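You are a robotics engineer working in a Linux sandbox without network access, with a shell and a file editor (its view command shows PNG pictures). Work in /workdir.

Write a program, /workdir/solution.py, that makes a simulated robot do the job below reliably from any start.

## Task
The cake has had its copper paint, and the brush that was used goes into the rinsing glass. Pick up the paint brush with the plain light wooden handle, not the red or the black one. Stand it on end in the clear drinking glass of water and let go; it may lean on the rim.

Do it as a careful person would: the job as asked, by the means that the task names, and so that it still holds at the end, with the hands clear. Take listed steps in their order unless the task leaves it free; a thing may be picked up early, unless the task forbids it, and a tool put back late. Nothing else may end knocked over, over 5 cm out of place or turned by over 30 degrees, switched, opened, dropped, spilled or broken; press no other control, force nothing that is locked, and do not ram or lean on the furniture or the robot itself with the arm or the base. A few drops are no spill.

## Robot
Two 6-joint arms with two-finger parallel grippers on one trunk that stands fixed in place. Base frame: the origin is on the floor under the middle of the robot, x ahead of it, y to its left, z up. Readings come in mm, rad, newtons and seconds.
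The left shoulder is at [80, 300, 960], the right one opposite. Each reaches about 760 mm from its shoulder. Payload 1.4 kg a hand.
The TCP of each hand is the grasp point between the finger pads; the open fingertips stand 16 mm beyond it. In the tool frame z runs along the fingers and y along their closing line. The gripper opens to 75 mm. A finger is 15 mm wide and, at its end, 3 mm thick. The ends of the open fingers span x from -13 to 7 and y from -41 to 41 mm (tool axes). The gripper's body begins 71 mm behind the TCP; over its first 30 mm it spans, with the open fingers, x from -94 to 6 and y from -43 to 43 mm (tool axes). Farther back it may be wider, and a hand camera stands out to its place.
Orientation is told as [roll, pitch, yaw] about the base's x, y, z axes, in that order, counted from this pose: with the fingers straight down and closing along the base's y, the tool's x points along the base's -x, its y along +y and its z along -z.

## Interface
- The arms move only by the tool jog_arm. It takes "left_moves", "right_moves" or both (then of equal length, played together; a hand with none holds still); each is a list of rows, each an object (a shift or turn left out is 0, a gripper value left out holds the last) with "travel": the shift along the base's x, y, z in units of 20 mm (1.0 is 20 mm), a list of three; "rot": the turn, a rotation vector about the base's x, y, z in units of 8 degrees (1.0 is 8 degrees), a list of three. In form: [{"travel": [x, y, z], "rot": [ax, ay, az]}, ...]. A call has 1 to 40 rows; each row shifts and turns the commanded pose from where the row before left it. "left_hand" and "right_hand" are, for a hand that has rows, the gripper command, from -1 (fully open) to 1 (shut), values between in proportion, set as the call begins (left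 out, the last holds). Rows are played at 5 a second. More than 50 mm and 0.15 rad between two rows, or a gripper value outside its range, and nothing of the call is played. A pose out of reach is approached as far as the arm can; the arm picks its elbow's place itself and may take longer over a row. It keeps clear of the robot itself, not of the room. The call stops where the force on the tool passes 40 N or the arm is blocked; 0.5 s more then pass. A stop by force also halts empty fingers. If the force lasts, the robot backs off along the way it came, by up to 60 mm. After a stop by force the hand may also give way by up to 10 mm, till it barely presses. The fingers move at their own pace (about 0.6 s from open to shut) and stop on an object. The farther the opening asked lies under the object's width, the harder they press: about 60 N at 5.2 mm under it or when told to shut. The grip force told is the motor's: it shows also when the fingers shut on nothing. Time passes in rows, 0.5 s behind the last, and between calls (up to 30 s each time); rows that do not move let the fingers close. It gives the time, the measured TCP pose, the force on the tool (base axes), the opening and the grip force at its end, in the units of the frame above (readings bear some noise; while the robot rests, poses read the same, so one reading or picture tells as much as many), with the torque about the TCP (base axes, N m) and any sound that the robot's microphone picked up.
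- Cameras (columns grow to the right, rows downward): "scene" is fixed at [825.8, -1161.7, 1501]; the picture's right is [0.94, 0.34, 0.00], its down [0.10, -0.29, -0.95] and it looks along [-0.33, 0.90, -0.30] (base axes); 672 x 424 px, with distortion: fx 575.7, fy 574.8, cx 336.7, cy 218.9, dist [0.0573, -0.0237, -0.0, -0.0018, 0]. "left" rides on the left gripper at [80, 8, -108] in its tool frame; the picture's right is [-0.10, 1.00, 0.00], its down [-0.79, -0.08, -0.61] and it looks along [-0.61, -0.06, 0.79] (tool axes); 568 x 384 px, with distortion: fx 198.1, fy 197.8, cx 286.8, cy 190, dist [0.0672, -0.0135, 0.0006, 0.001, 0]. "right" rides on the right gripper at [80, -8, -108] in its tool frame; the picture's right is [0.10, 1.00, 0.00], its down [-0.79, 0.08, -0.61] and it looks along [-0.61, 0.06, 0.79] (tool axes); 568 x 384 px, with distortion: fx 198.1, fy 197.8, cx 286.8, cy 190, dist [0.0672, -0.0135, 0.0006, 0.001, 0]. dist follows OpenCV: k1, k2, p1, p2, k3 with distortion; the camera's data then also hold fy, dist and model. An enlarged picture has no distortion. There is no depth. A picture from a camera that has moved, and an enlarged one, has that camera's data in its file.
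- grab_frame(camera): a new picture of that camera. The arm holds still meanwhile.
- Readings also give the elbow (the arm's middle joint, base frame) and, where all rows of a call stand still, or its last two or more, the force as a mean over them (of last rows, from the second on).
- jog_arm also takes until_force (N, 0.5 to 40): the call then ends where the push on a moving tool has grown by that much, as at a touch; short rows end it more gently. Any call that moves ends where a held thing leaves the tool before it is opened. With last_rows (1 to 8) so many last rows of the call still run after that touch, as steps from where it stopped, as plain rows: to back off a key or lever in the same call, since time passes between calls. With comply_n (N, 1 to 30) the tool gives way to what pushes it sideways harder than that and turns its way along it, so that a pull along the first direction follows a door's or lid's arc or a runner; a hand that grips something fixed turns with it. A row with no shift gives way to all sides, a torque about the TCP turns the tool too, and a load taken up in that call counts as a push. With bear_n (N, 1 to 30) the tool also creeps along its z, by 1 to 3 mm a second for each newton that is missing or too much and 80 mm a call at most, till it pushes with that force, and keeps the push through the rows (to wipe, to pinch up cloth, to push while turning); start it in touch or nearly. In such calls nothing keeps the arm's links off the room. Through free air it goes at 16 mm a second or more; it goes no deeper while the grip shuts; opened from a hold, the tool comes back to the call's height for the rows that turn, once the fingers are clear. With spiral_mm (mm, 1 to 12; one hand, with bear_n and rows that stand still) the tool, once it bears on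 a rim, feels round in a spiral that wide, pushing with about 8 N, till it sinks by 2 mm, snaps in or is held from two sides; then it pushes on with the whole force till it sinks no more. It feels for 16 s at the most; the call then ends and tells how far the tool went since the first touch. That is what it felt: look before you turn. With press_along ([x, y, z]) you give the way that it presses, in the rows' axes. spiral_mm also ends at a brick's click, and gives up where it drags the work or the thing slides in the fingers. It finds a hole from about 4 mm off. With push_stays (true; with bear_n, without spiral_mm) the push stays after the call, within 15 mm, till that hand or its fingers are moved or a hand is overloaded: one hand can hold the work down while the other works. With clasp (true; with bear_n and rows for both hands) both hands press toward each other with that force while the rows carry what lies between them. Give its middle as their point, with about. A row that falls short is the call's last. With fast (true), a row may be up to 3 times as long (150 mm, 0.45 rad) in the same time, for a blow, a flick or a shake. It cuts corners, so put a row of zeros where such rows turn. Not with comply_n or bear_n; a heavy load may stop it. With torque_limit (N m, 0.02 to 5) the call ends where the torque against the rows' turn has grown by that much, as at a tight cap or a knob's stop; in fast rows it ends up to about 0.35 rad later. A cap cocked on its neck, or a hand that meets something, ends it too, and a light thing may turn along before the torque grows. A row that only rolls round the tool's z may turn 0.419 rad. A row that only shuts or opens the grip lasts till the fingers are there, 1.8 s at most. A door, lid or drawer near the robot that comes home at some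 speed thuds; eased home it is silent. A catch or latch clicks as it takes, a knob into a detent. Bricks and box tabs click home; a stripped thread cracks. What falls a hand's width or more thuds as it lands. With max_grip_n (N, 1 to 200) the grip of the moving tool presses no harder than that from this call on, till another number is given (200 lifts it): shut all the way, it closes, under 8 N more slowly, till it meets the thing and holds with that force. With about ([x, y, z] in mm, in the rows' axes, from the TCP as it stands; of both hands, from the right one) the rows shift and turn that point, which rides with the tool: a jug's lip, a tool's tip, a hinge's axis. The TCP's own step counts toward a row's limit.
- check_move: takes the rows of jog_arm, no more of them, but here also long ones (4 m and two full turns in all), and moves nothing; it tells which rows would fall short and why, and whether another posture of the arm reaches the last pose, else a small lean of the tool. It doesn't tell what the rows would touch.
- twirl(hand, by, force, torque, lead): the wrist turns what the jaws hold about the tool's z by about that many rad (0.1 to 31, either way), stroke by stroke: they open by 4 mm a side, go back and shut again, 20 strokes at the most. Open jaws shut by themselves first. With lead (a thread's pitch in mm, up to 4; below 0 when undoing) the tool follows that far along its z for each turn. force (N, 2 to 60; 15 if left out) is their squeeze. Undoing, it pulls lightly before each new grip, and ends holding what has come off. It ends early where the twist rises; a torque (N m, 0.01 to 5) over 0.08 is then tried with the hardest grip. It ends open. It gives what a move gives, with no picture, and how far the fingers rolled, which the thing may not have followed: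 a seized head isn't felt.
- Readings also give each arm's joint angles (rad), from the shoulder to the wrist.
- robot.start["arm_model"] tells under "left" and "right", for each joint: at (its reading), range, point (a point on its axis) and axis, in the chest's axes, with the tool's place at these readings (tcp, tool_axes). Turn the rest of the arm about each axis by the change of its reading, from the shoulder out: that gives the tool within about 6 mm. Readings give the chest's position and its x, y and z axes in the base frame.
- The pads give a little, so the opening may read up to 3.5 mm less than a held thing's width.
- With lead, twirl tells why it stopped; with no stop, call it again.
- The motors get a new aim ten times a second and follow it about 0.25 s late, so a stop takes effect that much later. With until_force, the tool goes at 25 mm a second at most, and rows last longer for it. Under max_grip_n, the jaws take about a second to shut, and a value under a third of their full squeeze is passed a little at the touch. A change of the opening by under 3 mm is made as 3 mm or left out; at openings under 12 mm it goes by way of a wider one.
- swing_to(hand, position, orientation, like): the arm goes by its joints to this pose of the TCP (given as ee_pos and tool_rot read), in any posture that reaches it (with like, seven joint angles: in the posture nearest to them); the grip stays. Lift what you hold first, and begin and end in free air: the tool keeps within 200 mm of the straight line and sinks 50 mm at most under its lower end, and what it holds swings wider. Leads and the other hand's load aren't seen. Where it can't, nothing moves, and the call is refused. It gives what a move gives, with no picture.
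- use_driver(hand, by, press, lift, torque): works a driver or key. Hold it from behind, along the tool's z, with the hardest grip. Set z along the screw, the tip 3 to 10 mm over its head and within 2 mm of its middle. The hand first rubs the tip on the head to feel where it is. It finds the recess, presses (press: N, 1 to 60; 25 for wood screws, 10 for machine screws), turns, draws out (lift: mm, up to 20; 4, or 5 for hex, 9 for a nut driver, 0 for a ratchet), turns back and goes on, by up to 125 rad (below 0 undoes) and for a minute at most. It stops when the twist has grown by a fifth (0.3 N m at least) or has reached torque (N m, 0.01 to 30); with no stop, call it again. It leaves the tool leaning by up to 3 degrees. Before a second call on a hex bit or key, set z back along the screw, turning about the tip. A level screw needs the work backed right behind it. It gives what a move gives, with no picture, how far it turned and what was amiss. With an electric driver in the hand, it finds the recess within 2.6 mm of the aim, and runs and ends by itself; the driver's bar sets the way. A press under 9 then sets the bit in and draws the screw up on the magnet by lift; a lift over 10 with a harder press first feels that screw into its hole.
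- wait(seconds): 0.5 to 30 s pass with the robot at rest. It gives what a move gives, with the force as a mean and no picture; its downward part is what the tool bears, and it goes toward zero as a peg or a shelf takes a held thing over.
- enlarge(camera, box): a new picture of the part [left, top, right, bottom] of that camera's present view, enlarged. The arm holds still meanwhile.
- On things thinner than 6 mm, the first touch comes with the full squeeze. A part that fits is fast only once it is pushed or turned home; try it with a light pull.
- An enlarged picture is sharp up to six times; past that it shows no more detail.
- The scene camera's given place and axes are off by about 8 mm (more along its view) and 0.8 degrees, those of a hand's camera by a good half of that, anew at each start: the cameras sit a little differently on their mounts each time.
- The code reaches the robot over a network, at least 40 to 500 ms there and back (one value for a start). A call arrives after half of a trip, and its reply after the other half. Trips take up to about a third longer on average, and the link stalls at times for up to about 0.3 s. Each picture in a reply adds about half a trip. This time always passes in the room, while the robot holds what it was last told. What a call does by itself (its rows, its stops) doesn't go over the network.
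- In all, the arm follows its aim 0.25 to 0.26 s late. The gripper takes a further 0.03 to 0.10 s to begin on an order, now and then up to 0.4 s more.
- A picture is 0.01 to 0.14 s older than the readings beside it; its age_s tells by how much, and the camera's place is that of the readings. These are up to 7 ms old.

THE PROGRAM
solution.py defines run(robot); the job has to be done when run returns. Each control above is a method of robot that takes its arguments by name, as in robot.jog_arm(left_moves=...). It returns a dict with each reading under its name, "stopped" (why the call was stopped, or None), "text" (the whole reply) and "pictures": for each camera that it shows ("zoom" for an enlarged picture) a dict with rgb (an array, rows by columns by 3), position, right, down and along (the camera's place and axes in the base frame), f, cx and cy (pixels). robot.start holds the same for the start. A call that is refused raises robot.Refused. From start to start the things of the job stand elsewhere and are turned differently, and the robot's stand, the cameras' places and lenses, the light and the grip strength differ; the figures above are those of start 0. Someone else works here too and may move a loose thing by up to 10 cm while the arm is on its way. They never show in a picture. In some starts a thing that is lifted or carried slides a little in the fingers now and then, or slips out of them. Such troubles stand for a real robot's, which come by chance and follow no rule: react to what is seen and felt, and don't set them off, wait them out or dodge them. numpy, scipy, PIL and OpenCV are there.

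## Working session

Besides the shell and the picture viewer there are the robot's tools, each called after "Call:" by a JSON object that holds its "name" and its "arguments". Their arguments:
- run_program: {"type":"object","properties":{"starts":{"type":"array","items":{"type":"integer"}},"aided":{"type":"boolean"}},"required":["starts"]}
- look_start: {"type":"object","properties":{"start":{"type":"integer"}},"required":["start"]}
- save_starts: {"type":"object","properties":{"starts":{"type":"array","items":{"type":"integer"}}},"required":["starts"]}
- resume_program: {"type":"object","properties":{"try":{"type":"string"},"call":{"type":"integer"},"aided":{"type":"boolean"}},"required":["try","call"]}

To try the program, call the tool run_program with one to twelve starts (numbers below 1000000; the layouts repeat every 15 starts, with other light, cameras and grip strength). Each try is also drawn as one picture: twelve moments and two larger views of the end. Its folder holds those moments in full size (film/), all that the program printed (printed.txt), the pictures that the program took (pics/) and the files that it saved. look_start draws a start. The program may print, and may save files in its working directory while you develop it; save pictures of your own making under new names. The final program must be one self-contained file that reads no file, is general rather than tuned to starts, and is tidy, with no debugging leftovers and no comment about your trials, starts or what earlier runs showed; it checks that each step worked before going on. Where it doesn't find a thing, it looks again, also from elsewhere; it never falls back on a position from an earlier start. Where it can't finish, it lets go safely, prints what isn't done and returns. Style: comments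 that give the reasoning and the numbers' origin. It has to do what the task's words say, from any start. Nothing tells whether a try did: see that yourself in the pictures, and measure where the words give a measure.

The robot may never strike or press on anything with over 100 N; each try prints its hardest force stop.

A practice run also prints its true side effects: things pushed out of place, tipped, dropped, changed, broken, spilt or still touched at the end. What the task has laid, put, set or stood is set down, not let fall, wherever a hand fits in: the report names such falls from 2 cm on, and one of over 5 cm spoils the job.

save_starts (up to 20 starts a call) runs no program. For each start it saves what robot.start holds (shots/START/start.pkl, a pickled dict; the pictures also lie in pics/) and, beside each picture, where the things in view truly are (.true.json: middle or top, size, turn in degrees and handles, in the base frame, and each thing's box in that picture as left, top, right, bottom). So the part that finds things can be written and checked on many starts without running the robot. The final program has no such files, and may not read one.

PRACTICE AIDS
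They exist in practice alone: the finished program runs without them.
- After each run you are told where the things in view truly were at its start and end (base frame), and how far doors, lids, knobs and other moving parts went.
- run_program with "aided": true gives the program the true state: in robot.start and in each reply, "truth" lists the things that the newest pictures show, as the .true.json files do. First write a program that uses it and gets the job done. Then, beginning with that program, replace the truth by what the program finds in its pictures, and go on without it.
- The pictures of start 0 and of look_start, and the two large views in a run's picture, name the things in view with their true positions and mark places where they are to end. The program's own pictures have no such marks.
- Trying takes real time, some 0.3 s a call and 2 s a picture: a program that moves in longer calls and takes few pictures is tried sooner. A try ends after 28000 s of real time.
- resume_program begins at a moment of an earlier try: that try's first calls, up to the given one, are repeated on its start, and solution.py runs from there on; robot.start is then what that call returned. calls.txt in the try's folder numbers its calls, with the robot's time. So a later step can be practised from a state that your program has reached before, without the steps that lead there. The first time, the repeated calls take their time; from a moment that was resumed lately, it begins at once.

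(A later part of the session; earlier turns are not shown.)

```bash
cd /workdir && cat src/job.py src/dev_log.py; cat dev.py show.py last.py summ.sh t15.py
```

```text
# ---------------------------------------------------------------- the job

# Where the free hands wait and look over the counter: x, y to the hand's own side, z,
# heading inward, and pitch. The later ones serve when the first doesn't show everything.
LOOKOUTS = ((340.0, 290.0, 1135.0, 42.0, 40.0), (340.0, 220.0, 1160.0, 5.0, 38.0),
            (440.0, 370.0, 1110.0, 55.0, 50.0))
SLIM = 14.0   # opening of a free hand: nearly shut fingers hide the least from its camera


class Job:
    def __init__(self, robot):
        self.robot = robot
        self.arms = [Arm(robot, "left"), Arm(robot, "right")]
        self.eyes = Eyes(robot)
        self.glass = None     # the middle of its rim
        self.grasp = None     # the grip under way, from the approach till the hand is clear again
        self.held = None      # the brush in the tool's frame, while it is in the fingers
        self.lifted = False   # whether the brush has ever been off the counter
        self.detours = 0

    @property
    def obstacles(self):
        return [] if self.glass is None else [(*self.glass[:2], GLASS_R, RIM)]

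    def other(self, arm):
        return self.arms[1] if arm is self.arms[0] else self.arms[0]

    def travel(self, arm, pos, rot, opening=None):
        """Through free air; without an opening the hand is carrying the brush."""
        held = self.held if opening is None else None
        neighbour = self.other(arm).pos
        route = plan_route(arm, (pos, rot), self.obstacles + [(*neighbour[:2], 60.0, neighbour[2] + 100.0)], held)
        arm.follow(route, 18.0 if held else 26.0, opening)

    def park(self, arm, lookout=LOOKOUTS[0]):
        x, y, z, heading, pitch = lookout
        if arm.pos[2] < COUNTER + 40.0:   # a hand may begin below the counter's edge
            arm.go(np.r_[arm.pos[:2], COUNTER + 60.0], speed=20.0)
        if arm.post != lookout:
            self.travel(arm, np.array([x, arm.side * y, z]), tool_axes(-arm.side * heading, pitch), SLIM)
            arm.post = lookout

    def survey(self):
        """Find the glass and the lying brush; returns the brush and the room on the counter."""
        sightings = []
        for lookout in LOOKOUTS:
            for arm in self.arms:
                self.park(arm, lookout)
            fresh, glass, brush = self.eyes.survey(("scene", "right", "left"), self.glass)
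            sightings = fresh + [old for old in sightings if old.view.camera != "scene"]
            if glass is not None:
                self.glass = glass
            rims = sum(sighting.rim is not None for sighting in sightings)
            traces = sum(sighting.marks is not None for sighting in sightings)
            # One camera alone misjudges distance by centimetres; that has to do only at the last.
            if brush and rims and traces >= (1 if lookout is LOOKOUTS[-1] else 2):
                scene = locate(sightings, glass, brush, lying=True)
                if scene:
                    self.glass = scene.glass
                    for arm in self.arms:
                        self.park(arm)
                    return scene.brush, bare_counter(sightings, scene)
                sightings = []
        raise Setback("can't see both the glass and the wooden brush on the counter")

    def look_at_glass(self, watcher, brush, swing, pinch=None):
        """The brush in or over the glass, from the scene camera and the free hand; or None.

        The free hand moves on to other places till two sight lines cross at a useful angle.
        """
        busy = self.other(watcher)
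        hand = np.vstack([placed(hand_outline(PICK_OPENING), busy.pos, busy.rot),
                          np.linspace(busy.elbow, busy.pos + busy.rot @ busy.chain.wrist, 8)])
        crowd = np.vstack([hand, hand + (self.glass - brush.tip) * (1.0, 1.0, 0.0)]) if self.held else hand
        sightings = [self.eyes.upright("scene", self.glass, brush, swing)]
        taken = [np.array(self.robot.start["pictures"]["scene"]["position"], float)]
        for _ in range(4):
            if len(taken) > 1 or watcher.post != "perch":
                perch = plan_perch(watcher, self.glass, crowd, taken)
                if perch is None:
                    break
                self.travel(watcher, *perch, SLIM)
                watcher.post = "perch"
            taken.append(watcher.pos + watcher.rot @ CAMERA)
            sightings = [s for s in sightings + [self.eyes.upright(watcher.hand, self.glass, brush, swing)] if s]
            for pair in combinations(sightings[::-1], 2):
                if spread([sighting.view.position for sighting in pair], self.glass) > 20.0:
                    scene = locate(pair, self.glass, brush, pinch=pinch)
                    if scene:
                        self.glass = scene.glass
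                        return scene.brush
        return None

    def feel_down(self, arm, deepest):
        """Lower the fingertips till they bear on the counter.

        Joint friction swamps the force reading, but the arm is a soft spring: in touch, the
        command goes on down and the tool stays.
        """
        heights = [arm.pos[2]]
        while arm.pos[2] > deepest:
            arm.play([(arm.pos - step * UP, arm.rot) for step in (2.0, 4.0)])
            heights.append(arm.pos[2])
            if len(heights) > 2 and heights[-3] - heights[-1] < 2.5 or arm.force[2] > 18.0:
                return

    def check_grip(self, arm):
        if not 2.5 < arm.opening < 12.0:   # the handle is 7 to 9 mm thick, and the pads give
            raise Setback("the brush isn't in the fingers")

    def pick(self, grasp, brush):
        """Take the brush, steering by the hand's own camera on the way down."""
        arm, pos, rot = grasp.arm, grasp.pos, grasp.rot
        self.travel(arm, pos - HOVER * rot[:, 2], rot, PICK_OPENING)
        self.grasp = grasp
        for height, tolerance in ((18.0, 35.0), (12.0, 12.0)):
            seen = self.eyes.below(arm.hand, brush)
            if seen is None:
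                raise Setback("the brush isn't under the hand")
            spin = turn(UP, bearing(seen.axis) - bearing(brush.axis))
            planned, pos, rot = pos, seen.tip + spin @ (pos - brush.tip), spin @ rot
            if np.linalg.norm(pos - planned) > tolerance:
                raise Setback("the brush has been moved")
            arm.go(pos + height * UP, rot)
            brush = seen
        if abs((arm.pos - pos) @ rot[:, 1] - (arm.pos - pos)[2] * rot[2, 1]) > 8.0:
            raise Setback("the hand can't get over the brush")
        self.feel_down(arm, pos[2] - 12.0)
        arm.grip(16.0)
        arm.shift(-2.0 * UP)   # tilted fingers rise as they close
        arm.grip(0.0)
        self.check_grip(arm)
        self.grasp, self.held = grasp._replace(pos=pos, rot=rot), into_tool(brush, pos, rot)
        self.lifted = True
        arm.go(pos + 15.0 * UP, speed=8.0)
        arm.go(pos - HOVER * rot[:, 2])
        self.check_grip(arm)

    def set_down(self, arm, pos, rot):
        self.travel(arm, pos - HOVER * rot[:, 2], rot)
        self.check_grip(arm)
        arm.go(pos + 12.0 * UP)
        self.feel_down(arm, pos[2] - 10.0)
        self.release(arm)

    def release(self, arm):
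        """Open the fingers and draw them back off the brush."""
        arm.grip(PICK_OPENING)
        self.held = None
        arm.shift(8.0 * UP - 8.0 * arm.rot[:, 2])
        arm.shift(5.0 * UP - HOVER * arm.rot[:, 2])
        self.grasp = None

    def measure_grip(self, arm):
        """See how the brush sits in the fingers now, and where the glass is against it."""
        self.check_grip(arm)
        brush = self.look_at_glass(self.other(arm), from_tool(self.held, arm.pos, arm.rot), 32.0,
                                   arm.pos + arm.rot @ PINCH)
        arm.rest()
        self.check_grip(arm)
        if brush is None:
            raise Setback("can't see the held brush together with the glass")
        self.held = into_tool(brush, arm.pos, arm.rot)
        return brush

    def stand(self, arm):
        """Carry the brush to the glass and lower it in, bristles first, looking at each stage."""
        def attitude():
            rot = plan_stand(arm, self.held, self.glass, (LEAN, LEAN - 9.0, LEAN - 18.0))[1]
            if rot is None:
                raise Setback("the glass is out of reach with the brush held like this")
            return rot

        def lead(z, rot, speed=12.0):
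            """Bring the tip to its place at height z."""
            arm.go(tip_in_glass(self.glass, rot @ self.held.axis, z) - rot @ self.held.tip, rot, speed)

        # The first look is taken well short of the glass, since the brush may have turned in the grip.
        rot = attitude()
        short = np.r_[self.glass[:2], ENTRY + 30.0] - 100.0 * level(bearing(self.glass - arm.chain.base))
        self.travel(arm, short - rot @ self.held.tip, rot)
        self.measure_grip(arm)
        for _ in range(4):
            lead(ENTRY, attitude())
            brush = self.measure_grip(arm)
            if off_middle(brush, self.glass, brush.tip[2]) > 20.0 or brush.axis[2] < 0.8:
                continue
            lead(ENTRY, arm.rot)
            lead(RIM - 25.0, arm.rot)
            brush = self.measure_grip(arm)
            if off_middle(brush, self.glass, brush.tip[2]) < 30.0 and brush.axis[2] > 0.8:
                lead(GLASS_FLOOR + 2.0, arm.rot, speed=8.0)
                self.check_grip(arm)
                self.release(arm)
                return
            arm.shift((ENTRY - brush.tip[2]) * UP)
        raise Setback("the brush won't line up with the glass")

    def standing(self, watcher):
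        """Whether the brush is seen standing in the glass, with the other hand out of the way."""
        self.park(self.other(watcher))
        brush = self.look_at_glass(watcher, Brush(np.r_[self.glass[:2], GLASS_FLOOR], UP), 50.0)
        return bool(brush and brush.axis[2] > 0.6 and brush.tip[2] < GLASS_FLOOR + 25.0
                    and off_middle(brush, self.glass, RIM) < GLASS_R + 8.0)

    def attempt(self):
        """One grip: stand the brush in the glass (True), or lay it where that is possible."""
        brush, room = self.survey()
        grasp = plan_grasp(self.arms, brush, self.glass, self.obstacles, 4.0 + 4.0 * self.detours)
        if grasp and not grasp.direct:
            pose = plan_set_down(self.arms, grasp, brush, self.glass, self.obstacles, room)
            if pose:
                self.pick(grasp, brush)
                self.set_down(grasp.arm, *pose)
                self.detours += 1
                return False
            grasp = direct_grasp(self.arms, brush, self.glass, self.obstacles, {})
        if grasp is None:
            raise Setback("no grip reaches the brush")
        self.pick(grasp, brush)
        self.stand(grasp.arm)
        if not self.standing(self.other(grasp.arm)):
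            raise Setback("the brush isn't seen standing in the glass")
        return True

    def free_hands(self):
        """Lay a brush that is still held back where it was taken, and draw the hand clear."""
        if self.grasp is None:
            return
        arm = self.grasp.arm
        try:
            arm.rest()
            if self.held and 2.5 < arm.opening < 12.0:
                tip = from_tool(self.held, arm.pos, arm.rot).tip
                if np.linalg.norm((tip - self.glass)[:2]) < 2.0 * GLASS_R:
                    arm.shift(max(ENTRY + 15.0 - tip[2], 0.0) * UP)
                self.set_down(arm, self.grasp.pos, self.grasp.rot)
        except Setback as trouble:
            print(f"While laying the brush back: {trouble}")
        if self.grasp:
            self.release(arm)

    def run(self):
        for _ in range(8):
            try:
                if self.attempt():
                    return True
            except (Setback, self.robot.Refused) as trouble:
                print(f"Starting over: {trouble}")
                self.free_hands()
                if self.lifted and self.standing(self.arms[1]):
                    return True
        return False


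def off_middle(brush, glass, z):
    """How far from the glass's axis the brush passes at height z."""
    point = brush.tip + brush.axis * (z - brush.tip[2]) / max(brush.axis[2], 0.1)
    return np.linalg.norm((point - glass)[:2])


def run(robot):
    job = Job(robot)
    done = job.run()
    for arm in job.arms:
        job.park(arm)
    print("The wooden brush stands in the glass." if done else
          "Not done: the wooden brush isn't seen standing in the glass.")


import pickle, builtins, time, traceback
np.set_printoptions(precision=0, suppress=True, linewidth=200)
LOG=[]; TR={}; LAST={}; NOTES=open('notes.txt','w')
def note(*a): builtins.print(*a,file=NOTES,flush=True)
def print(*a): builtins.print(*a); note('PRINT',*a)
def INFO(**k): LAST.update(k)
def brush_of(T):
    b=T.get('wooden paint brush')
    if b is None: return None
    c=np.array(b['centre']); br=T.get('wooden paint brush bristles')
    if br: u=unit(np.array(br['pivot'])-c)
    else:
        h=b['foot_top_z'][1]-b['foot_top_z'][0]; e=np.radians(np.arange(0,88,.2)); e=e[np.argmin(np.abs(150*np.sin(e)+6.5*np.cos(e)-h))] if h>11 else 0
        u=level(b['yaw'])*np.cos(e)-UP*np.sin(e)
    return Brush(c+97*u,-u)
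class Spy:
    def __init__(s,robot): s.r=robot; s.start=robot.start; s.Refused=robot.Refused; s.t=0
    def __getattr__(s,name):
        def call(**k):
            r=getattr(s.r,name)(**k)
            if any(x['name']=='wooden paint brush' for x in r.get('truth') or []): TR.pop('wooden paint brush bristles',None)
            for x in r.get('truth') or []: TR[x['name']]=x
            for cam,p in (r.get('pictures') or {}).items():
                p=dict(p); p['rgb']=cv2.imencode('.png',np.asarray(p['rgb']))[1]
                LOG.append((name,k.get('camera'),p,dict(TR))); note(f'  pic{len(LOG)-1}',name,k)
            if name=='jog_arm':
                h='left' if 'left_moves' in k else 'right'
                note('      jog',h[0],len(k[h+'_moves']),r['t'],np.array(r[h+'_ee_pos']),'F',np.array(r[h+'_contact_force']),r[h+'_opening'],r['stopped'] or '')
            return r
        return call
def wrap(name,after):
    f=globals()[name]
    def g(*a,**k):
        LAST.clear(); t=time.process_time(); r=f(*a,**k); after(r,*a,**k)
        if time.process_time()-t>1.5: note('   slow',name,round(time.process_time()-t,1))
        return r
    globals()[name]=g
def a_glass(r,view,centre,reach,*a): note('    GLASS',view.camera,reach,'%.2f'%r[0],r[1]); LOG.append(('glass',view.camera,(centre,reach,r),None))
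def a_trace(r,view,guess,*a,**k):
    note('    TRACE',view.camera,''.join('-P'[int(m.pinned)] for m in r) if r else 'NONE',{k:(round(float(v),2) if np.ndim(v)==0 else v) for k,v in LAST.items()}); LOG.append(('trace',view.camera,(tuple(guess),a,k,r and [tuple(m) for m in r]),None))
def a_loc(r,S,*a,**k):
    t=''
    if r and TR:
        b=brush_of(TR); g=np.r_[TR['rinsing glass']['centre'][:2],RIM]
        t=f"ERR glass {r.glass-g} rel {(r.brush.tip-r.glass)-(b.tip-g)} {np.degrees(np.arccos(min(1,r.brush.axis@b.axis))):.0f}deg"
    note('  LOCATE',[s.view.camera for s in S],'chi %.0f'%LAST['chi'],*((r.glass,'tip-glass',r.brush.tip-r.glass,r.brush.axis*100) if r else ('NONE',)),t)
def a_grasp(g,arms,brush,*a): note('GRASP',*((g.arm.hand,'%.1f'%g.cost,g.direct,g.station,into_tool(brush,g.pos,g.rot).axis*100,'roll %.0f'%np.degrees(g.rot[2,1])) if g else (None,)))
wrap('match_glass',a_glass); wrap('trace_brush',a_trace); wrap('locate',a_loc); wrap('plan_grasp',a_grasp)
wrap('plan_set_down',lambda r,*a:note('SETDOWN',r and r[0])); wrap('plan_perch',lambda r,*a:note('  PERCH',r and (r[0],r[1][:,2]*100)))
wrap('on_counter',lambda r,*a:note('    on_counter',r.tip,'%.0f'%bearing(r.axis)))
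_run=run
def run(robot):
    try: _run(Spy(robot))
    except Exception: note(traceback.format_exc()); raise
    finally: pickle.dump(LOG,open('log2.pkl','wb'))
import pickle,json,glob,os
exec(open('/workdir/src/head.py').read()+open('/workdir/src/kin.py').read()+open('/workdir/src/cam.py').read())
np.set_printoptions(precision=2,suppress=True,linewidth=200)
def load(png):
    d=json.load(open(png[:-4]+'.json')); d['rgb']=cv2.imread(png)[...,::-1].copy(); return View(d,'scene')
def grid(ims,n,out,size=None):
    if size: ims=[cv2.resize(i,size,interpolation=cv2.INTER_AREA) for i in ims]
    H=max(i.shape[0] for i in ims);W=max(i.shape[1] for i in ims)
    ims=[np.pad(i,((0,H-i.shape[0]),(0,W-i.shape[1]),(0,0))) for i in ims]
    while len(ims)%n: ims.append(np.zeros_like(ims[0]))
    cv2.imwrite(out,np.vstack([np.hstack(ims[i:i+n]) for i in range(0,len(ims),n)])[...,::-1])
def circle(c,r,z,n=60):
    a=np.linspace(0,2*np.pi,n); return np.c_[c[0]+r*np.cos(a),c[1]+r*np.sin(a),np.full(n,z)]
def draw(im,v,P,col=(255,0,255),s=1):
    p=(v.project(P)+0.5)*s-0.5
    cv2.polylines(im,[np.round(p*16).astype(np.int32)],False,col,1,cv2.LINE_AA,4)
exec(open('/workdir/src/plan.py').read()+open('/workdir/src/arm.py').read())
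class FakeRobot:
    def __init__(s,n): s.start=pickle.load(open(f'/workdir/shots/{n}/start.pkl','rb'))
def true_start(n):
    T={t['name']:t for t in json.load(open(f'/workdir/shots/{n}/pics/000_scene.true.json'))['things']}
    b=T['wooden paint brush']; u=level(b['yaw']); return Brush(np.array(b['centre'])+97*u,-u),np.array(T['rinsing glass']['centre'])
def brush_of(truth):
    T={t['name']:t for t in truth}
    b=T.get('wooden paint brush')
    if b is None: return None
    c=np.array(b['centre']); br=T.get('wooden paint brush bristles')
    if br: u=unit(np.array(br['pivot'])-c)
    else:
        h=b['foot_top_z'][1]-b['foot_top_z'][0]; e=np.radians(np.arange(0,88,.2)); e=e[np.argmin(np.abs(150*np.sin(e)+6.5*np.cos(e)-h))] if h>11 else 0
        u=level(b['yaw'])*np.cos(e)-UP*np.sin(e)
    return Brush(c+97*u,-u)
def glass_of(truth):
    return next((np.array(t['centre']) for t in truth if t['name']=='rinsing glass'),None)
def logs(pat='00[567]_*'):
    for d in sorted(glob.glob('/workdir/runs/'+pat)):
        if os.path.exists(d+'/log.pkl'): yield os.path.basename(d),pickle.load(open(d+'/log.pkl','rb'))

LAST={}
def INFO(**k): LAST.update(k)
for f in ('glass','brush','eyes'): exec(open(f'/workdir/src/{f}.py').read())
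def log2(run):
    L=pickle.load(open(glob.glob(f'/workdir/runs/{run}')[0]+'/log2.pkl','rb')); whole={}; out=[]
    for name,cam,p,tr in L:
        if name in('grab_frame','enlarge'):
            p=dict(p); p['rgb']=cv2.imdecode(p['rgb'],1); v=View(p,cam,whole.get(cam) if name=='enlarge' else None); v.rgb=p['rgb']
            if name=='grab_frame': whole[cam]=v
            out.append((name,cam,v,tr))
        else: out.append((name,cam,p,tr))
    return out
def annotated(L,n):
    v=L[n][2]; im=v.rgb.copy(); k=n+1
    while k<len(L) and L[k][0] in('glass','trace'):
        if L[k][0]=='glass':
            s,c=L[k][2][2]; px=v.project(c); cv2.drawMarker(im,tuple(np.round(px).astype(int)),(255,0,255),0,12,1); cv2.putText(im,'%.2f'%s,(5,50),0,0.7,(255,0,255),2)
        else:
            g=Brush(*L[k][2][0]); draw(im,v,brush_points(g),(0,200,255))
            for m,col in zip(L[k][2][3] or (),((255,0,0),(0,255,0),(0,0,255))): cv2.circle(im,tuple(np.round(v.project(m[1])).astype(int)),7,col,2 if m[2] else 1)
        k+=1
    cv2.putText(im,f'{n} {L[n][1]}',(5,22),0,0.7,(255,255,0),2); return im
exec(open('/workdir/dev.py').read())
import sys
ims=[]
for spec in sys.argv[1:]:
    run,idx=spec.split(':'); L=log2(run)
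    if '-' in idx: a,b=map(int,idx.split('-')); I=range(a,min(b+1,len(L)))
    else: I=map(int,idx.split(','))
    ims+=[annotated(L,n) for n in I if L[n][0] in('grab_frame','enlarge')]
grid(ims,3 if len(ims)<10 else 4,'/workdir/pics/a.png',(510,340) if len(ims)<10 else (420,280))
exec(open('/workdir/dev.py').read())
import sys
ims=[]
for spec in sys.argv[1:]:
    run,k=spec.split(':'); L=log2(run)
    I=[n-1 for n in range(len(L)) if L[n][0]=='trace'][-int(k):]
    ims+=[annotated(L,n) for n in I]
grid(ims,3 if len(ims)<10 else 4,'/workdir/pics/a.png',(510,340) if len(ims)<10 else (420,280))
for d in /workdir/runs/$1*; do echo "== $(basename $d)"; grep -E "${2:-LOCATE|GRASP|PRINT|SETDOWN|NONE|Error|slow|stopped}" $d/notes.txt | cut -c1-${3:-170}; done
exec(open('dev.py').read()); exec(open('src/job.py').read())
import time
np.set_printoptions(precision=0)
r=FakeRobot(20)
for h in ('left','right'):
  a=Arm(r,h)
  print([round(float(a.chain.margin(np.array([L[0],a.side*L[1],L[2]]),tool_axes(-a.side*L[3],L[4]))),2) for L in LOOKOUTS])
  for g in ((560,-193),(560,162),(709,-193),(709,162)):
    g=np.array([*g,RIM]); o=Arm(r,'left' if h=='right' else 'right'); rot=tool_axes(bearing(g-o.chain.base),66)
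    crowd=np.vstack([placed(hand_outline(32),g+150*UP+k*level(bearing(g-o.chain.base)),rot) for k in (50,-50)])
    for sc in ([750,750,1300],[750,-850,1400]):
        taken=[np.array(sc,float)]; out=[]; t=time.time()
        for k in range(4):
            p=plan_perch(a,g,crowd,taken)
            if p is None: break
            eye=p[0]+p[1]@CAMERA; d=eye-g; out.append(f"{eye} el{np.degrees(np.arctan2(d[2],np.hypot(*d[:2]))):.0f} x{spread([eye,sc],g):.0f}"); taken.append(eye)
        print(h,g[:2],sc[1],' | '.join(out),'%.1f'%(time.time()-t))
```

```bash
cd /workdir && ls runs; sh summ.sh 010 'LOCATE|GRASP|PRINT|SETDOWN|TRACE|Error|slow|stopped' 200 | head -150
```

```text
002_start1
003_start1
004_start2
005_start2
006_start1
006_start10
006_start3
006_start6
007_start0
007_start11
007_start12
007_start13
007_start14
007_start4
007_start5
007_start7
007_start8
007_start9
008_start20
008_start21
010_start20
010_start21
010_start22
010_start23
== 010_start20
    TRACE scene PPP {'tone': 0.22, 'scale': 1.05, 'bristles': array([10., 12., 20.]), 'ferrule': array([-8., -8., 27.]), 'handle': array([ 60., -37., 125.])}
    TRACE right PPP {'tone': 0.22, 'scale': 0.98, 'bristles': array([11., 14., 20.]), 'ferrule': array([-9., -8., 27.]), 'handle': array([ 57., -37., 125.])}
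    TRACE left PPP {'tone': 0.22, 'scale': 0.99, 'bristles': array([11., 14., 20.]), 'ferrule': array([-9., -8., 27.]), 'handle': array([ 52., -37., 125.])}
  LOCATE ['scene', 'right', 'left'] chi 4 [ 560.  -80. 1006.] tip-glass [-249.  -14.  -88.] [87. 50. -0.] ERR glass [-0.  9.  0.] rel [  1. -12.  -0.] 1deg
GRASP right 0.6 True 138 [-97.   0.  26.] roll -5
    TRACE right NONE {}
PRINT Starting over: the brush isn't under the hand
    TRACE scene PPP {'tone': 0.22, 'scale': 1.01, 'bristles': array([11., 13., 20.]), 'ferrule': array([-8., -8., 27.]), 'handle': array([ 56., -37., 125.])}
    TRACE right PPP {'tone': 0.22, 'scale': 1.01, 'bristles': array([11., 14., 20.]), 'ferrule': array([-9., -8., 27.]), 'handle': array([ 57., -37., 125.])}
    TRACE left PPP {'tone': 0.21, 'scale': 0.96, 'bristles': array([11., 14., 20.]), 'ferrule': array([-9., -7., 27.]), 'handle': array([ 57., -37., 125.])}
  LOCATE ['scene', 'right', 'left'] chi 5 [ 562.  -82. 1006.] tip-glass [-253.  -80.  -88.] [98. 22. -0.] ERR glass [2. 7. 0.] rel [  2. -13.  -0.] 3deg
GRASP right 0.4 True 138 [-97.   0.  26.] roll -0
    TRACE right -PP {'tone': 0.21, 'scale': 1.01, 'bristles': array([0., 0., 0.]), 'ferrule': array([-5., -4., 12.]), 'handle': array([ 57., -37., 125.])}
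    TRACE right --P {'tone': 0.21, 'scale': 1.01, 'bristles': array([0., 0., 0.]), 'ferrule': array([-0., -0.,  1.]), 'handle': array([ 56., -37., 125.])}
    TRACE scene PPP {'tone': 0.22, 'scale': 0.98, 'bristles': array([ 9.,  9., 20.]), 'ferrule': array([-8., -8., 27.]), 'handle': array([ 50., -35., 117.])}
    TRACE left PPP {'tone': 0.21, 'scale': 1.05, 'bristles': array([ 7., -3., 18.]), 'ferrule': array([-8., -8., 27.]), 'handle': array([ 51., -33., 111.])}
  LOCATE ['left', 'scene'] chi 6 [ 555.  -94. 1006.] tip-glass [-93. -30.  56.] [41. 17. 90.] ERR glass [-5. -5.  0.] rel [ 1. -1.  2.] 2deg
    TRACE scene PPP {'tone': 0.22, 'scale': 0.99, 'bristles': array([ 8.,  1., 20.]), 'ferrule': array([-8., -8., 27.]), 'handle': array([ 54., -34., 113.])}
    TRACE left PPP {'tone': 0.22, 'scale': 1.04, 'bristles': array([ 7.,  8., 15.]), 'ferrule': array([-10.,  -8.,  27.]), 'handle': array([ 49., -33., 110.])}
  LOCATE ['left', 'scene'] chi 6 [ 558.  -97. 1006.] tip-glass [ 2.  4. 19.] [37. 18. 91.] ERR glass [-2. -8.  0.] rel [-0.  1.  2.] 3deg
    TRACE scene PPP {'tone': 0.22, 'scale': 0.99, 'bristles': array([ 0., -2., 19.]), 'ferrule': array([-9., -8., 27.]), 'handle': array([ 48., -34., 113.])}
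    TRACE left -PP {'tone': 0.22, 'scale': 1.05, 'bristles': array([ 9., 11., 18.]), 'ferrule': array([-8., -8., 27.]), 'handle': array([ 35., -33., 109.])}
  LOCATE ['left', 'scene'] chi 5 [ 557.  -96. 1006.] tip-glass [  0.  -2. -32.] [38. 18. 91.] ERR glass [-3. -7.  0.] rel [0. 1. 2.] 2deg
    TRACE scene PPP {'tone': 0.21, 'scale': 0.92, 'bristles': array([-3., -6., 20.]), 'ferrule': array([-12.,  -8.,  27.]), 'handle': array([ 54., -38., 125.])}
    TRACE left PPP {'tone': 0.16, 'scale': 0.51, 'bristles': array([-9., -6., 20.]), 'ferrule': array([-12.,  -8.,  27.]), 'handle': array([ 34., -33., 123.])}
  LOCATE ['left', 'scene'] chi 516 NONE 
    TRACE left PPP {'tone': 0.21, 'scale': 1.08, 'bristles': array([-8., -6., 20.]), 'ferrule': array([-11.,  -8.,  27.]), 'handle': array([ 57., -36., 124.])}
  LOCATE ['left', 'left'] chi 84 NONE 
  LOCATE ['left', 'scene'] chi 14 [ 572. -102. 1006.] tip-glass [-27. -15. -76.] [58. 25. 77.] ERR glass [ 12. -13.   0.] rel [ 0. -2.  5.] 3deg
PRINT The wooden brush stands in the glass.
== 010_start21
    TRACE scene PPP {'tone': 0.22, 'scale': -0.96, 'bristles': array([10., 12., 20.]), 'ferrule': array([-7., -8., 27.]), 'handle': array([ 59., -37., 125.])}
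    TRACE right PPP {'tone': 0.22, 'scale': -0.92, 'bristles': array([ 7.,  8., 20.]), 'ferrule': array([-5., -8., 27.]), 'handle': array([ 57., -37., 125.])}
    TRACE left PPP {'tone': 0.22, 'scale': -0.92, 'bristles': array([11., 14., 20.]), 'ferrule': array([-8., -8., 27.]), 'handle': array([ 53., -37., 125.])}
  LOCATE ['scene', 'right', 'left'] chi 8 [ 554. -117. 1006.] tip-glass [-123.   81.  -88.] [-41. -91.   0.] ERR glass [-6.  6.  0.] rel [-0. -4. -0.] 1deg
GRASP left 3.6 True 138 [-94.  -0.  34.] roll 15
    TRACE left --P {'tone': 0.2, 'scale': 1.01, 'bristles': array([0., 0., 0.]), 'ferrule': array([0., 0., 0.]), 'handle': array([ 36., -21.,  72.])}
PRINT Starting over: the brush has been moved
    TRACE scene PPP {'tone': 0.22, 'scale': -1.01, 'bristles': array([10., 11., 20.]), 'ferrule': array([-8., -8., 27.]), 'handle': array([ 61., -37., 125.])}
    TRACE right PPP {'tone': 0.22, 'scale': -0.9, 'bristles': array([ 5.,  5., 20.]), 'ferrule': array([-4., -8., 27.]), 'handle': array([ 57., -37., 125.])}
    TRACE left PPP {'tone': 0.22, 'scale': -0.93, 'bristles': array([11., 14., 20.]), 'ferrule': array([-8., -7., 27.]), 'handle': array([ 54., -37., 125.])}
  LOCATE ['scene', 'right', 'left'] chi 9 [ 552. -121. 1006.] tip-glass [-113.  155.  -88.] [-47. -88.   0.] ERR glass [-8.  2.  0.] rel [ 1. -4. -0.] 0deg
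GRASP left 1.7 True 138 [-97.  -0.  26.] roll 10
    TRACE left --P {'tone': 0.19, 'scale': 1.01, 'bristles': array([0., 0., 0.]), 'ferrule': array([0., 0., 0.]), 'handle': array([ 58., -36., 121.])}
    TRACE left --P {'tone': 0.21, 'scale': 1.02, 'bristles': array([0., 0., 0.]), 'ferrule': array([0., 0., 0.]), 'handle': array([ 51., -37., 123.])}
    TRACE scene PP- {'tone': 0.22, 'scale': 0.99, 'bristles': array([10., 12., 20.]), 'ferrule': array([-8., -8., 27.]), 'handle': array([ 64., -37., 125.])}
    TRACE right PPP {'tone': 0.21, 'scale': 1.01, 'bristles': array([-1., -2., 20.]), 'ferrule': array([-8., -8., 27.]), 'handle': array([ 48., -34., 114.])}
  LOCATE ['right', 'scene'] chi 4 [ 559. -119. 1006.] tip-glass [-77.  63.  54.] [  1. -44.  90.] ERR glass [-1.  4.  0.] rel [ 1. -0. -1.] 1deg
    TRACE scene PP- {'tone': 0.22, 'scale': 1.01, 'bristles': array([10., 12., 20.]), 'ferrule': array([-6., -8., 27.]), 'handle': array([ 64., -37., 125.])}
    TRACE right PPP {'tone': 0.22, 'scale': 0.99, 'bristles': array([-0., -3., 20.]), 'ferrule': array([-9., -8., 27.]), 'handle': array([ 52., -34., 114.])}
  LOCATE ['right', 'scene'] chi 2 [ 561. -124. 1006.] tip-glass [-1. -0. 36.] [  1. -36.  93.] ERR glass [ 1. -1.  0.] rel [-1.  3. -1.] 1deg
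    TRACE scene PPP {'tone': 0.22, 'scale': 0.98, 'bristles': array([ 4.,  5., 20.]), 'ferrule': array([-7., -8., 27.]), 'handle': array([ 65., -36., 125.])}
    TRACE right PPP {'tone': 0.22, 'scale': 0.99, 'bristles': array([-2., -3., 20.]), 'ferrule': array([-9., -8., 27.]), 'handle': array([ 52., -34., 114.])}
  LOCATE ['right', 'scene'] chi 2 [ 559. -121. 1006.] tip-glass [  0.  -1. -39.] [  3. -40.  92.] ERR glass [-1.  2.  0.] rel [-1.  4.  2.] 2deg
    TRACE scene PPP {'tone': 0.2, 'scale': 0.62, 'bristles': array([-4., -6., 20.]), 'ferrule': array([-12.,  -8.,  27.]), 'handle': array([ 52., -34., 125.])}
    TRACE right PPP {'tone': 0.22, 'scale': 0.79, 'bristles': array([-4., -6., 20.]), 'ferrule': array([-12.,  -8.,  27.]), 'handle': array([ 55., -37., 125.])}
  LOCATE ['right', 'scene'] chi 6 [ 560. -146. 1006.] tip-glass [ -7.  31. -82.] [  8. -59.  81.] ERR glass [ -0. -23.   0.] rel [-1.  2. -1.] 1deg
PRINT The wooden brush stands in the glass.
== 010_start22
    TRACE scene PPP {'tone': 0.22, 'scale': 1.01, 'bristles': array([11., 14., 20.]), 'ferrule': array([-8., -7., 27.]), 'handle': array([ 60., -37., 125.])}
    TRACE right PPP {'tone': 0.22, 'scale': 1.04, 'bristles': array([11., 14., 20.]), 'ferrule': array([-9., -8., 27.]), 'handle': array([ 55., -37., 125.])}
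    TRACE left PPP {'tone': 0.21, 'scale': 0.93, 'bristles': array([ 9.,  9., 20.]), 'ferrule': array([-6., -8., 27.]), 'handle': array([ 57., -37., 125.])}
  LOCATE ['scene', 'right', 'left'] chi 4 [ 613.   72. 1006.] tip-glass [-100. -109.  -88.] [-84.  54.  -0.] ERR glass [ 3. -9.  0.] rel [-3.  5. -0.] 0deg
GRASP right 1.3 True 138 [-98.  -0. -17.] roll -5
    TRACE right --P {'tone': 0.19, 'scale': 1.01, 'bristles': array([0., 0., 0.]), 'ferrule': array([0., 0., 0.]), 'handle': array([ 45., -29.,  98.])}
PRINT Starting over: the brush has been moved
    TRACE scene PPP {'tone': 0.22, 'scale': 1.01, 'bristles': array([11., 14., 20.]), 'ferrule': array([-8., -7., 27.]), 'handle': array([ 60., -37., 125.])}
    TRACE right PPP {'tone': 0.22, 'scale': 1.02, 'bristles': array([11., 13., 20.]), 'ferrule': array([-10.,  -8.,  27.]), 'handle': array([ 54., -37., 125.])}
    TRACE left PPP {'tone': 0.21, 'scale': 0.89, 'bristles': array([ 8.,  8., 20.]), 'ferrule': array([-7., -8., 27.]), 'handle': array([ 57., -37., 125.])}
  LOCATE ['scene', 'right', 'left'] chi 5 [ 615.   78. 1006.] tip-glass [ -60. -178.  -88.] [-94.  33.  -0.] ERR glass [ 5. -3.  0.] rel [-2.  2. -0.] 0deg
GRASP right 4.6 False 90 [ 97.  -0. -26.] roll 5
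SETDOWN [ 486. -107.  927.]
    TRACE right PPP {'tone': 0.21, 'scale': 0.98, 'bristles': array([ 9.,  9., 20.]), 'ferrule': array([-7., -8., 27.]), 'handle': array([ 58., -37., 125.])}
    TRACE right PPP {'tone': 0.21, 'scale': 0.98, 'bristles': array([ 7.,  7., 20.]), 'ferrule': array([-7., -8., 27.]), 'handle': array([ 57., -37., 125.])}
    TRACE scene PPP {'tone': 0.22, 'scale': 0.98, 'bristles': array([11., 14., 20.]), 'ferrule': array([-8., -7., 27.]), 'handle': array([ 60., -37., 125.])}
    TRACE right PPP {'tone': 0.22, 'scale': 1.02, 'bristles': array([11., 14., 20.]), 'ferrule': array([-9., -8., 27.]), 'handle': array([ 57., -37., 125.])}
    TRACE left PPP {'tone': 0.2, 'scale': 0.89, 'bristles': array([ 6.,  7., 20.]), 'ferrule': array([-7., -8., 27.]), 'handle': array([ 62., -37., 125.])}
  LOCATE ['scene', 'right', 'left'] chi 5 [ 616.   76. 1006.] tip-glass [ -46. -241.  -88.] [-82.  57.  -0.] ERR glass [ 6. -5.  0.] rel [-3.  2. -0.] 1deg
GRASP right 0.9 True 138 [-98.  -0. -17.] roll 0
    TRACE right -PP {'tone': 0.19, 'scale': 0.98, 'bristles': array([0., 0., 0.]), 'ferrule': array([-5., -5., 15.]), 'handle': array([ 58., -37., 125.])}
    TRACE right -PP {'tone': 0.19, 'scale': 0.98, 'bristles': array([0., 0., 0.]), 'ferrule': array([-5., -4., 12.]), 'handle': array([ 54., -37., 125.])}
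    TRACE scene PPP {'tone': 0.22, 'scale': 1.01, 'bristles': array([ 9.,  8., 20.]), 'ferrule': array([-7., -8., 27.]), 'handle': array([ 47., -31., 105.])}
    TRACE left PPP {'tone': 0.21, 'scale': 0.93, 'bristles': array([-3., -5., 20.]), 'ferrule': array([-8., -8., 27.]), 'handle': array([ 48., -33., 111.])}
  LOCATE ['left', 'scene'] chi 6 [ 607.   77. 1006.] tip-glass [-72. -57.  41.] [ 23. -32.  92.] ERR glass [-3. -4.  0.] rel [-0. -1. -0.] 0deg
    TRACE scene PPP {'tone': 0.22, 'scale': 0.99, 'bristles': array([11., 13., 20.]), 'ferrule': array([-9., -8., 27.]), 'handle': array([ 45., -31., 105.])}
    TRACE left PPP {'tone': 0.2, 'scale': 1.04, 'bristles': array([-4., -5., 20.]), 'ferrule': array([-8., -8., 27.]), 'handle': array([ 48., -32., 107.])}
  LOCATE ['left', 'scene'] chi 2 [ 610.   74. 1006.] tip-glass [-11.  10.  37.] [-25.  33.  91.] ERR glass [ 0. -7.  0.] rel [-1.  1.  1.] 1deg
    TRACE scene PPP {'tone': 0.21, 'scale': 0.99, 'bristles': array([ 7.,  8., 20.]), 'ferrule': array([-9., -8., 27.]), 'handle': array([ 46., -31., 105.])}
    TRACE left PPP {'tone': 0.2, 'scale': 1.08, 'bristles': array([-4., -5., 20.]), 'ferrule': array([-8., -8., 27.]), 'handle': array([ 50., -32., 106.])}
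  LOCATE ['left', 'scene'] chi 1 [ 611.   76. 1006.] tip-glass [ -1.   4. -27.] [-23.  33.  92.] ERR glass [ 1. -5.  0.] rel [0. 1. 2.] 1deg
    TRACE scene PPP {'tone': 0.22, 'scale': 0.98, 'bristles': array([-9., -6., 20.]), 'ferrule': array([-11.,  -8.,  27.]), 'handle': array([ 55., -37., 125.])}
    TRACE left NONE {'tone': 0.21, 'scale': 0.59, 'bristles': array([ 6., -6., 20.]), 'ferrule': array([ 3., -7., 22.]), 'handle': array([ 62., -37., 125.])}
    TRACE left PPP {'tone': 0.18, 'scale': 0.62, 'bristles': array([-9., -6., 20.]), 'ferrule': array([-12.,  -8.,  27.]), 'handle': array([ 36., -24., 123.])}
  LOCATE ['left', 'scene'] chi 7 [ 609.   93. 1006.] tip-glass [ 24.   7. -80.] [-57. -11.  82.] ERR glass [-1. 12.  0.] rel [-5. 13.  1.] 7deg
PRINT The wooden brush stands in the glass.
== 010_start23
    TRACE scene PPP {'tone': 0.22, 'scale': 0.98, 'bristles': array([11., 13., 20.]), 'ferrule': array([-7., -6., 27.]), 'handle': array([ 51., -37., 125.])}
    TRACE right -PP {'tone': 0.21, 'scale': 1.08, 'bristles': array([10., 12., 20.]), 'ferrule': array([-7., -6., 27.]), 'handle': array([ 51., -37., 125.])}
    TRACE left PPP {'tone': 0.21, 'scale': 0.99, 'bristles': array([10., 12., 20.]), 'ferrule': array([-9., -8., 27.]), 'handle': array([ 57., -37., 125.])}
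  LOCATE ['scene', 'right', 'left'] chi 6 [ 567.   34. 1006.] tip-glass [-158.   27.  -88.] [26. 97.  0.] ERR glass [7. 1. 0.] rel [-1.  7.  0.] 1deg
GRASP left 0.3 True 138 [-100.    0.    9.] roll -5
    TRACE left --P {'tone': 0.21, 'scale': 1.01, 'bristles': array([0., 0., 0.]), 'ferrule': array([0., 0., 0.]), 'handle': array([ 55., -36., 119.])}
    TRACE left --P {'tone': 0.21, 'scale': 1.01, 'bristles': array([0., 0., 0.]), 'ferrule': array([0., 0., 0.]), 'handle': array([ 57., -37., 124.])}
      jog l 6 30.9 [427. 182. 967.] F [-0.  1. -2.] 0.0 stopped in row 6 (left hand): the held thing left the tool; the commanded pose is now the measured one
PRINT Starting over: stopped in row 6 (left hand): the held thing left the tool; the commanded pose is now the measured one
    TRACE scene -PP {'tone': 0.19, 'scale': 0.5, 'bristles': array([ 9., 11., 18.]), 'ferrule': array([-8., -8., 27.]), 'handle': array([ 51., -37., 125.])}
    TRACE right NONE {}
    TRACE right NONE {}
    TRACE right NONE {'tone': 0.14, 'scale': 1.01, 'bristles': array([0., 0., 0.]), 'ferrule': array([0., 0., 0.]), 'handle': array([0., 0., 0.])}
    TRACE scene -PP {'tone': 0.22, 'scale': 0.99, 'bristles': array([11., 14., 20.]), 'ferrule': array([-7., -6., 27.]), 'handle': array([ 54., -37., 125.])}
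    TRACE right -PP {'tone': 0.22, 'scale': 1.08, 'bristles': array([11., 11., 20.]), 'ferrule': array([-7., -7., 27.]), 'handle': array([ 47., -37., 125.])}
    TRACE left PPP {'tone': 0.22, 'scale': 1.01, 'bristles': array([10., 12., 20.]), 'ferrule': array([-9., -8., 27.]), 'handle': array([ 53., -37., 125.])}
  LOCATE ['scene', 'right', 'left'] chi 7 [ 565.   35. 1006.] tip-glass [-166.   29.  -88.] [27. 96.  0.] ERR glass [5. 2. 0.] rel [-2.  7.  0.] 1deg
GRASP left 0.3 True 138 [-100.    0.    8.] roll -5
    TRACE left --P {'tone': 0.21, 'scale': 1.01, 'bristles': array([0., 0., 0.]), 'ferrule': array([0., 0., 0.]), 'handle': array([ 56., -36., 119.])}
    TRACE left --P {'tone': 0.21, 'scale': 1.04, 'bristles': array([0., 0., 0.]), 'ferrule': array([0., 0., 0.]), 'handle': array([ 56., -36., 122.])}
    TRACE scene PPP {'tone': 0.22, 'scale': 1.07, 'bristles': array([10., 13., 20.]), 'ferrule': array([-8., -8., 27.]), 'handle': array([ 56., -36., 123.])}
    TRACE right NONE {'tone': 0.19, 'scale': 0.98, 'bristles': array([ 3.,  0., 20.]), 'ferrule': array([-8., -8., 27.]), 'handle': array([ 29., -33., 115.])}
    TRACE right PPP {'tone': 0.22, 'scale': 1.05, 'bristles': array([ 5.,  5., 20.]), 'ferrule': array([-8., -8., 27.]), 'handle': array([ 54., -37., 125.])}
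  LOCATE ['right', 'scene'] chi 5 [ 557.   34. 1006.] tip-glass [-44.  27.  30.] [12. -5. 99.] ERR glass [-3.  1.  0.] rel [2. 3. 2.] 3deg
    TRACE scene PPP {'tone': 0.22, 'scale': 1.05, 'bristles': array([10., 11., 20.]), 'ferrule': array([-8., -8., 27.]), 'handle': array([ 58., -37., 125.])}
    TRACE right PP- {'tone': 0.22, 'scale': 1.1, 'bristles': array([ 2.,  2., 20.]), 'ferrule': array([-7., -8., 27.]), 'handle': array([ 55., -37., 125.])}
  LOCATE ['right', 'scene'] chi 4 [ 558.   35. 1006.] tip-glass [ -6. -16.  35.] [-21. -31.  93.] ERR glass [-2.  2.  0.] rel [-1. -3.  2.] 2deg
    TRACE scene PPP {'tone': 0.22, 'scale': 1.02, 'bristles': array([ 4.,  3., 20.]), 'ferrule': array([-7., -8., 27.]), 'handle': array([ 59., -37., 125.])}
    TRACE right PPP {'tone': 0.21, 'scale': 1.05, 'bristles': array([ 1.,  0., 20.]), 'ferrule': array([-7., -8., 27.]), 'handle': array([ 53., -37., 125.])}
  LOCATE ['right', 'scene'] chi 4 [ 561.   39. 1006.] tip-glass [ -2.  -4. -23.] [-21. -33.  92.] ERR glass [1. 6. 0.] rel [-1. -3.  3.] 1deg
    TRACE scene NONE {'tone': 0.22, 'scale': 0.68, 'bristles': array([ 8., -6., 20.]), 'ferrule': array([ 9., -8., 27.]), 'handle': array([ 58., -37., 125.])}
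    TRACE right PPP {'tone': 0.22, 'scale': 0.78, 'bristles': array([-9., -6., 20.]), 'ferrule': array([-11.,  -8.,  27.]), 'handle': array([ 60., -37., 125.])}
    TRACE right PPP {'tone': 0.19, 'scale': 0.57, 'bristles': array([-9., -6., 20.]), 'ferrule': array([-12.,  -8.,  27.]), 'handle': array([ 56., -37., 125.])}
  LOCATE ['right', 'right'] chi 12 [ 553.   45. 1006.] tip-glass [ 19.  14. -77.] [-54. -17.  83.] ERR glass [-7. 12.  0.] rel [-8.  3.  4.] 4deg
PRINT The wooden brush stands in the glass.
```

```bash
cd /workdir && python3 last.py '010*20*:4' '010*21*:4' '010*22*:4' '010*23*:4'
```

```text
(no output)
```

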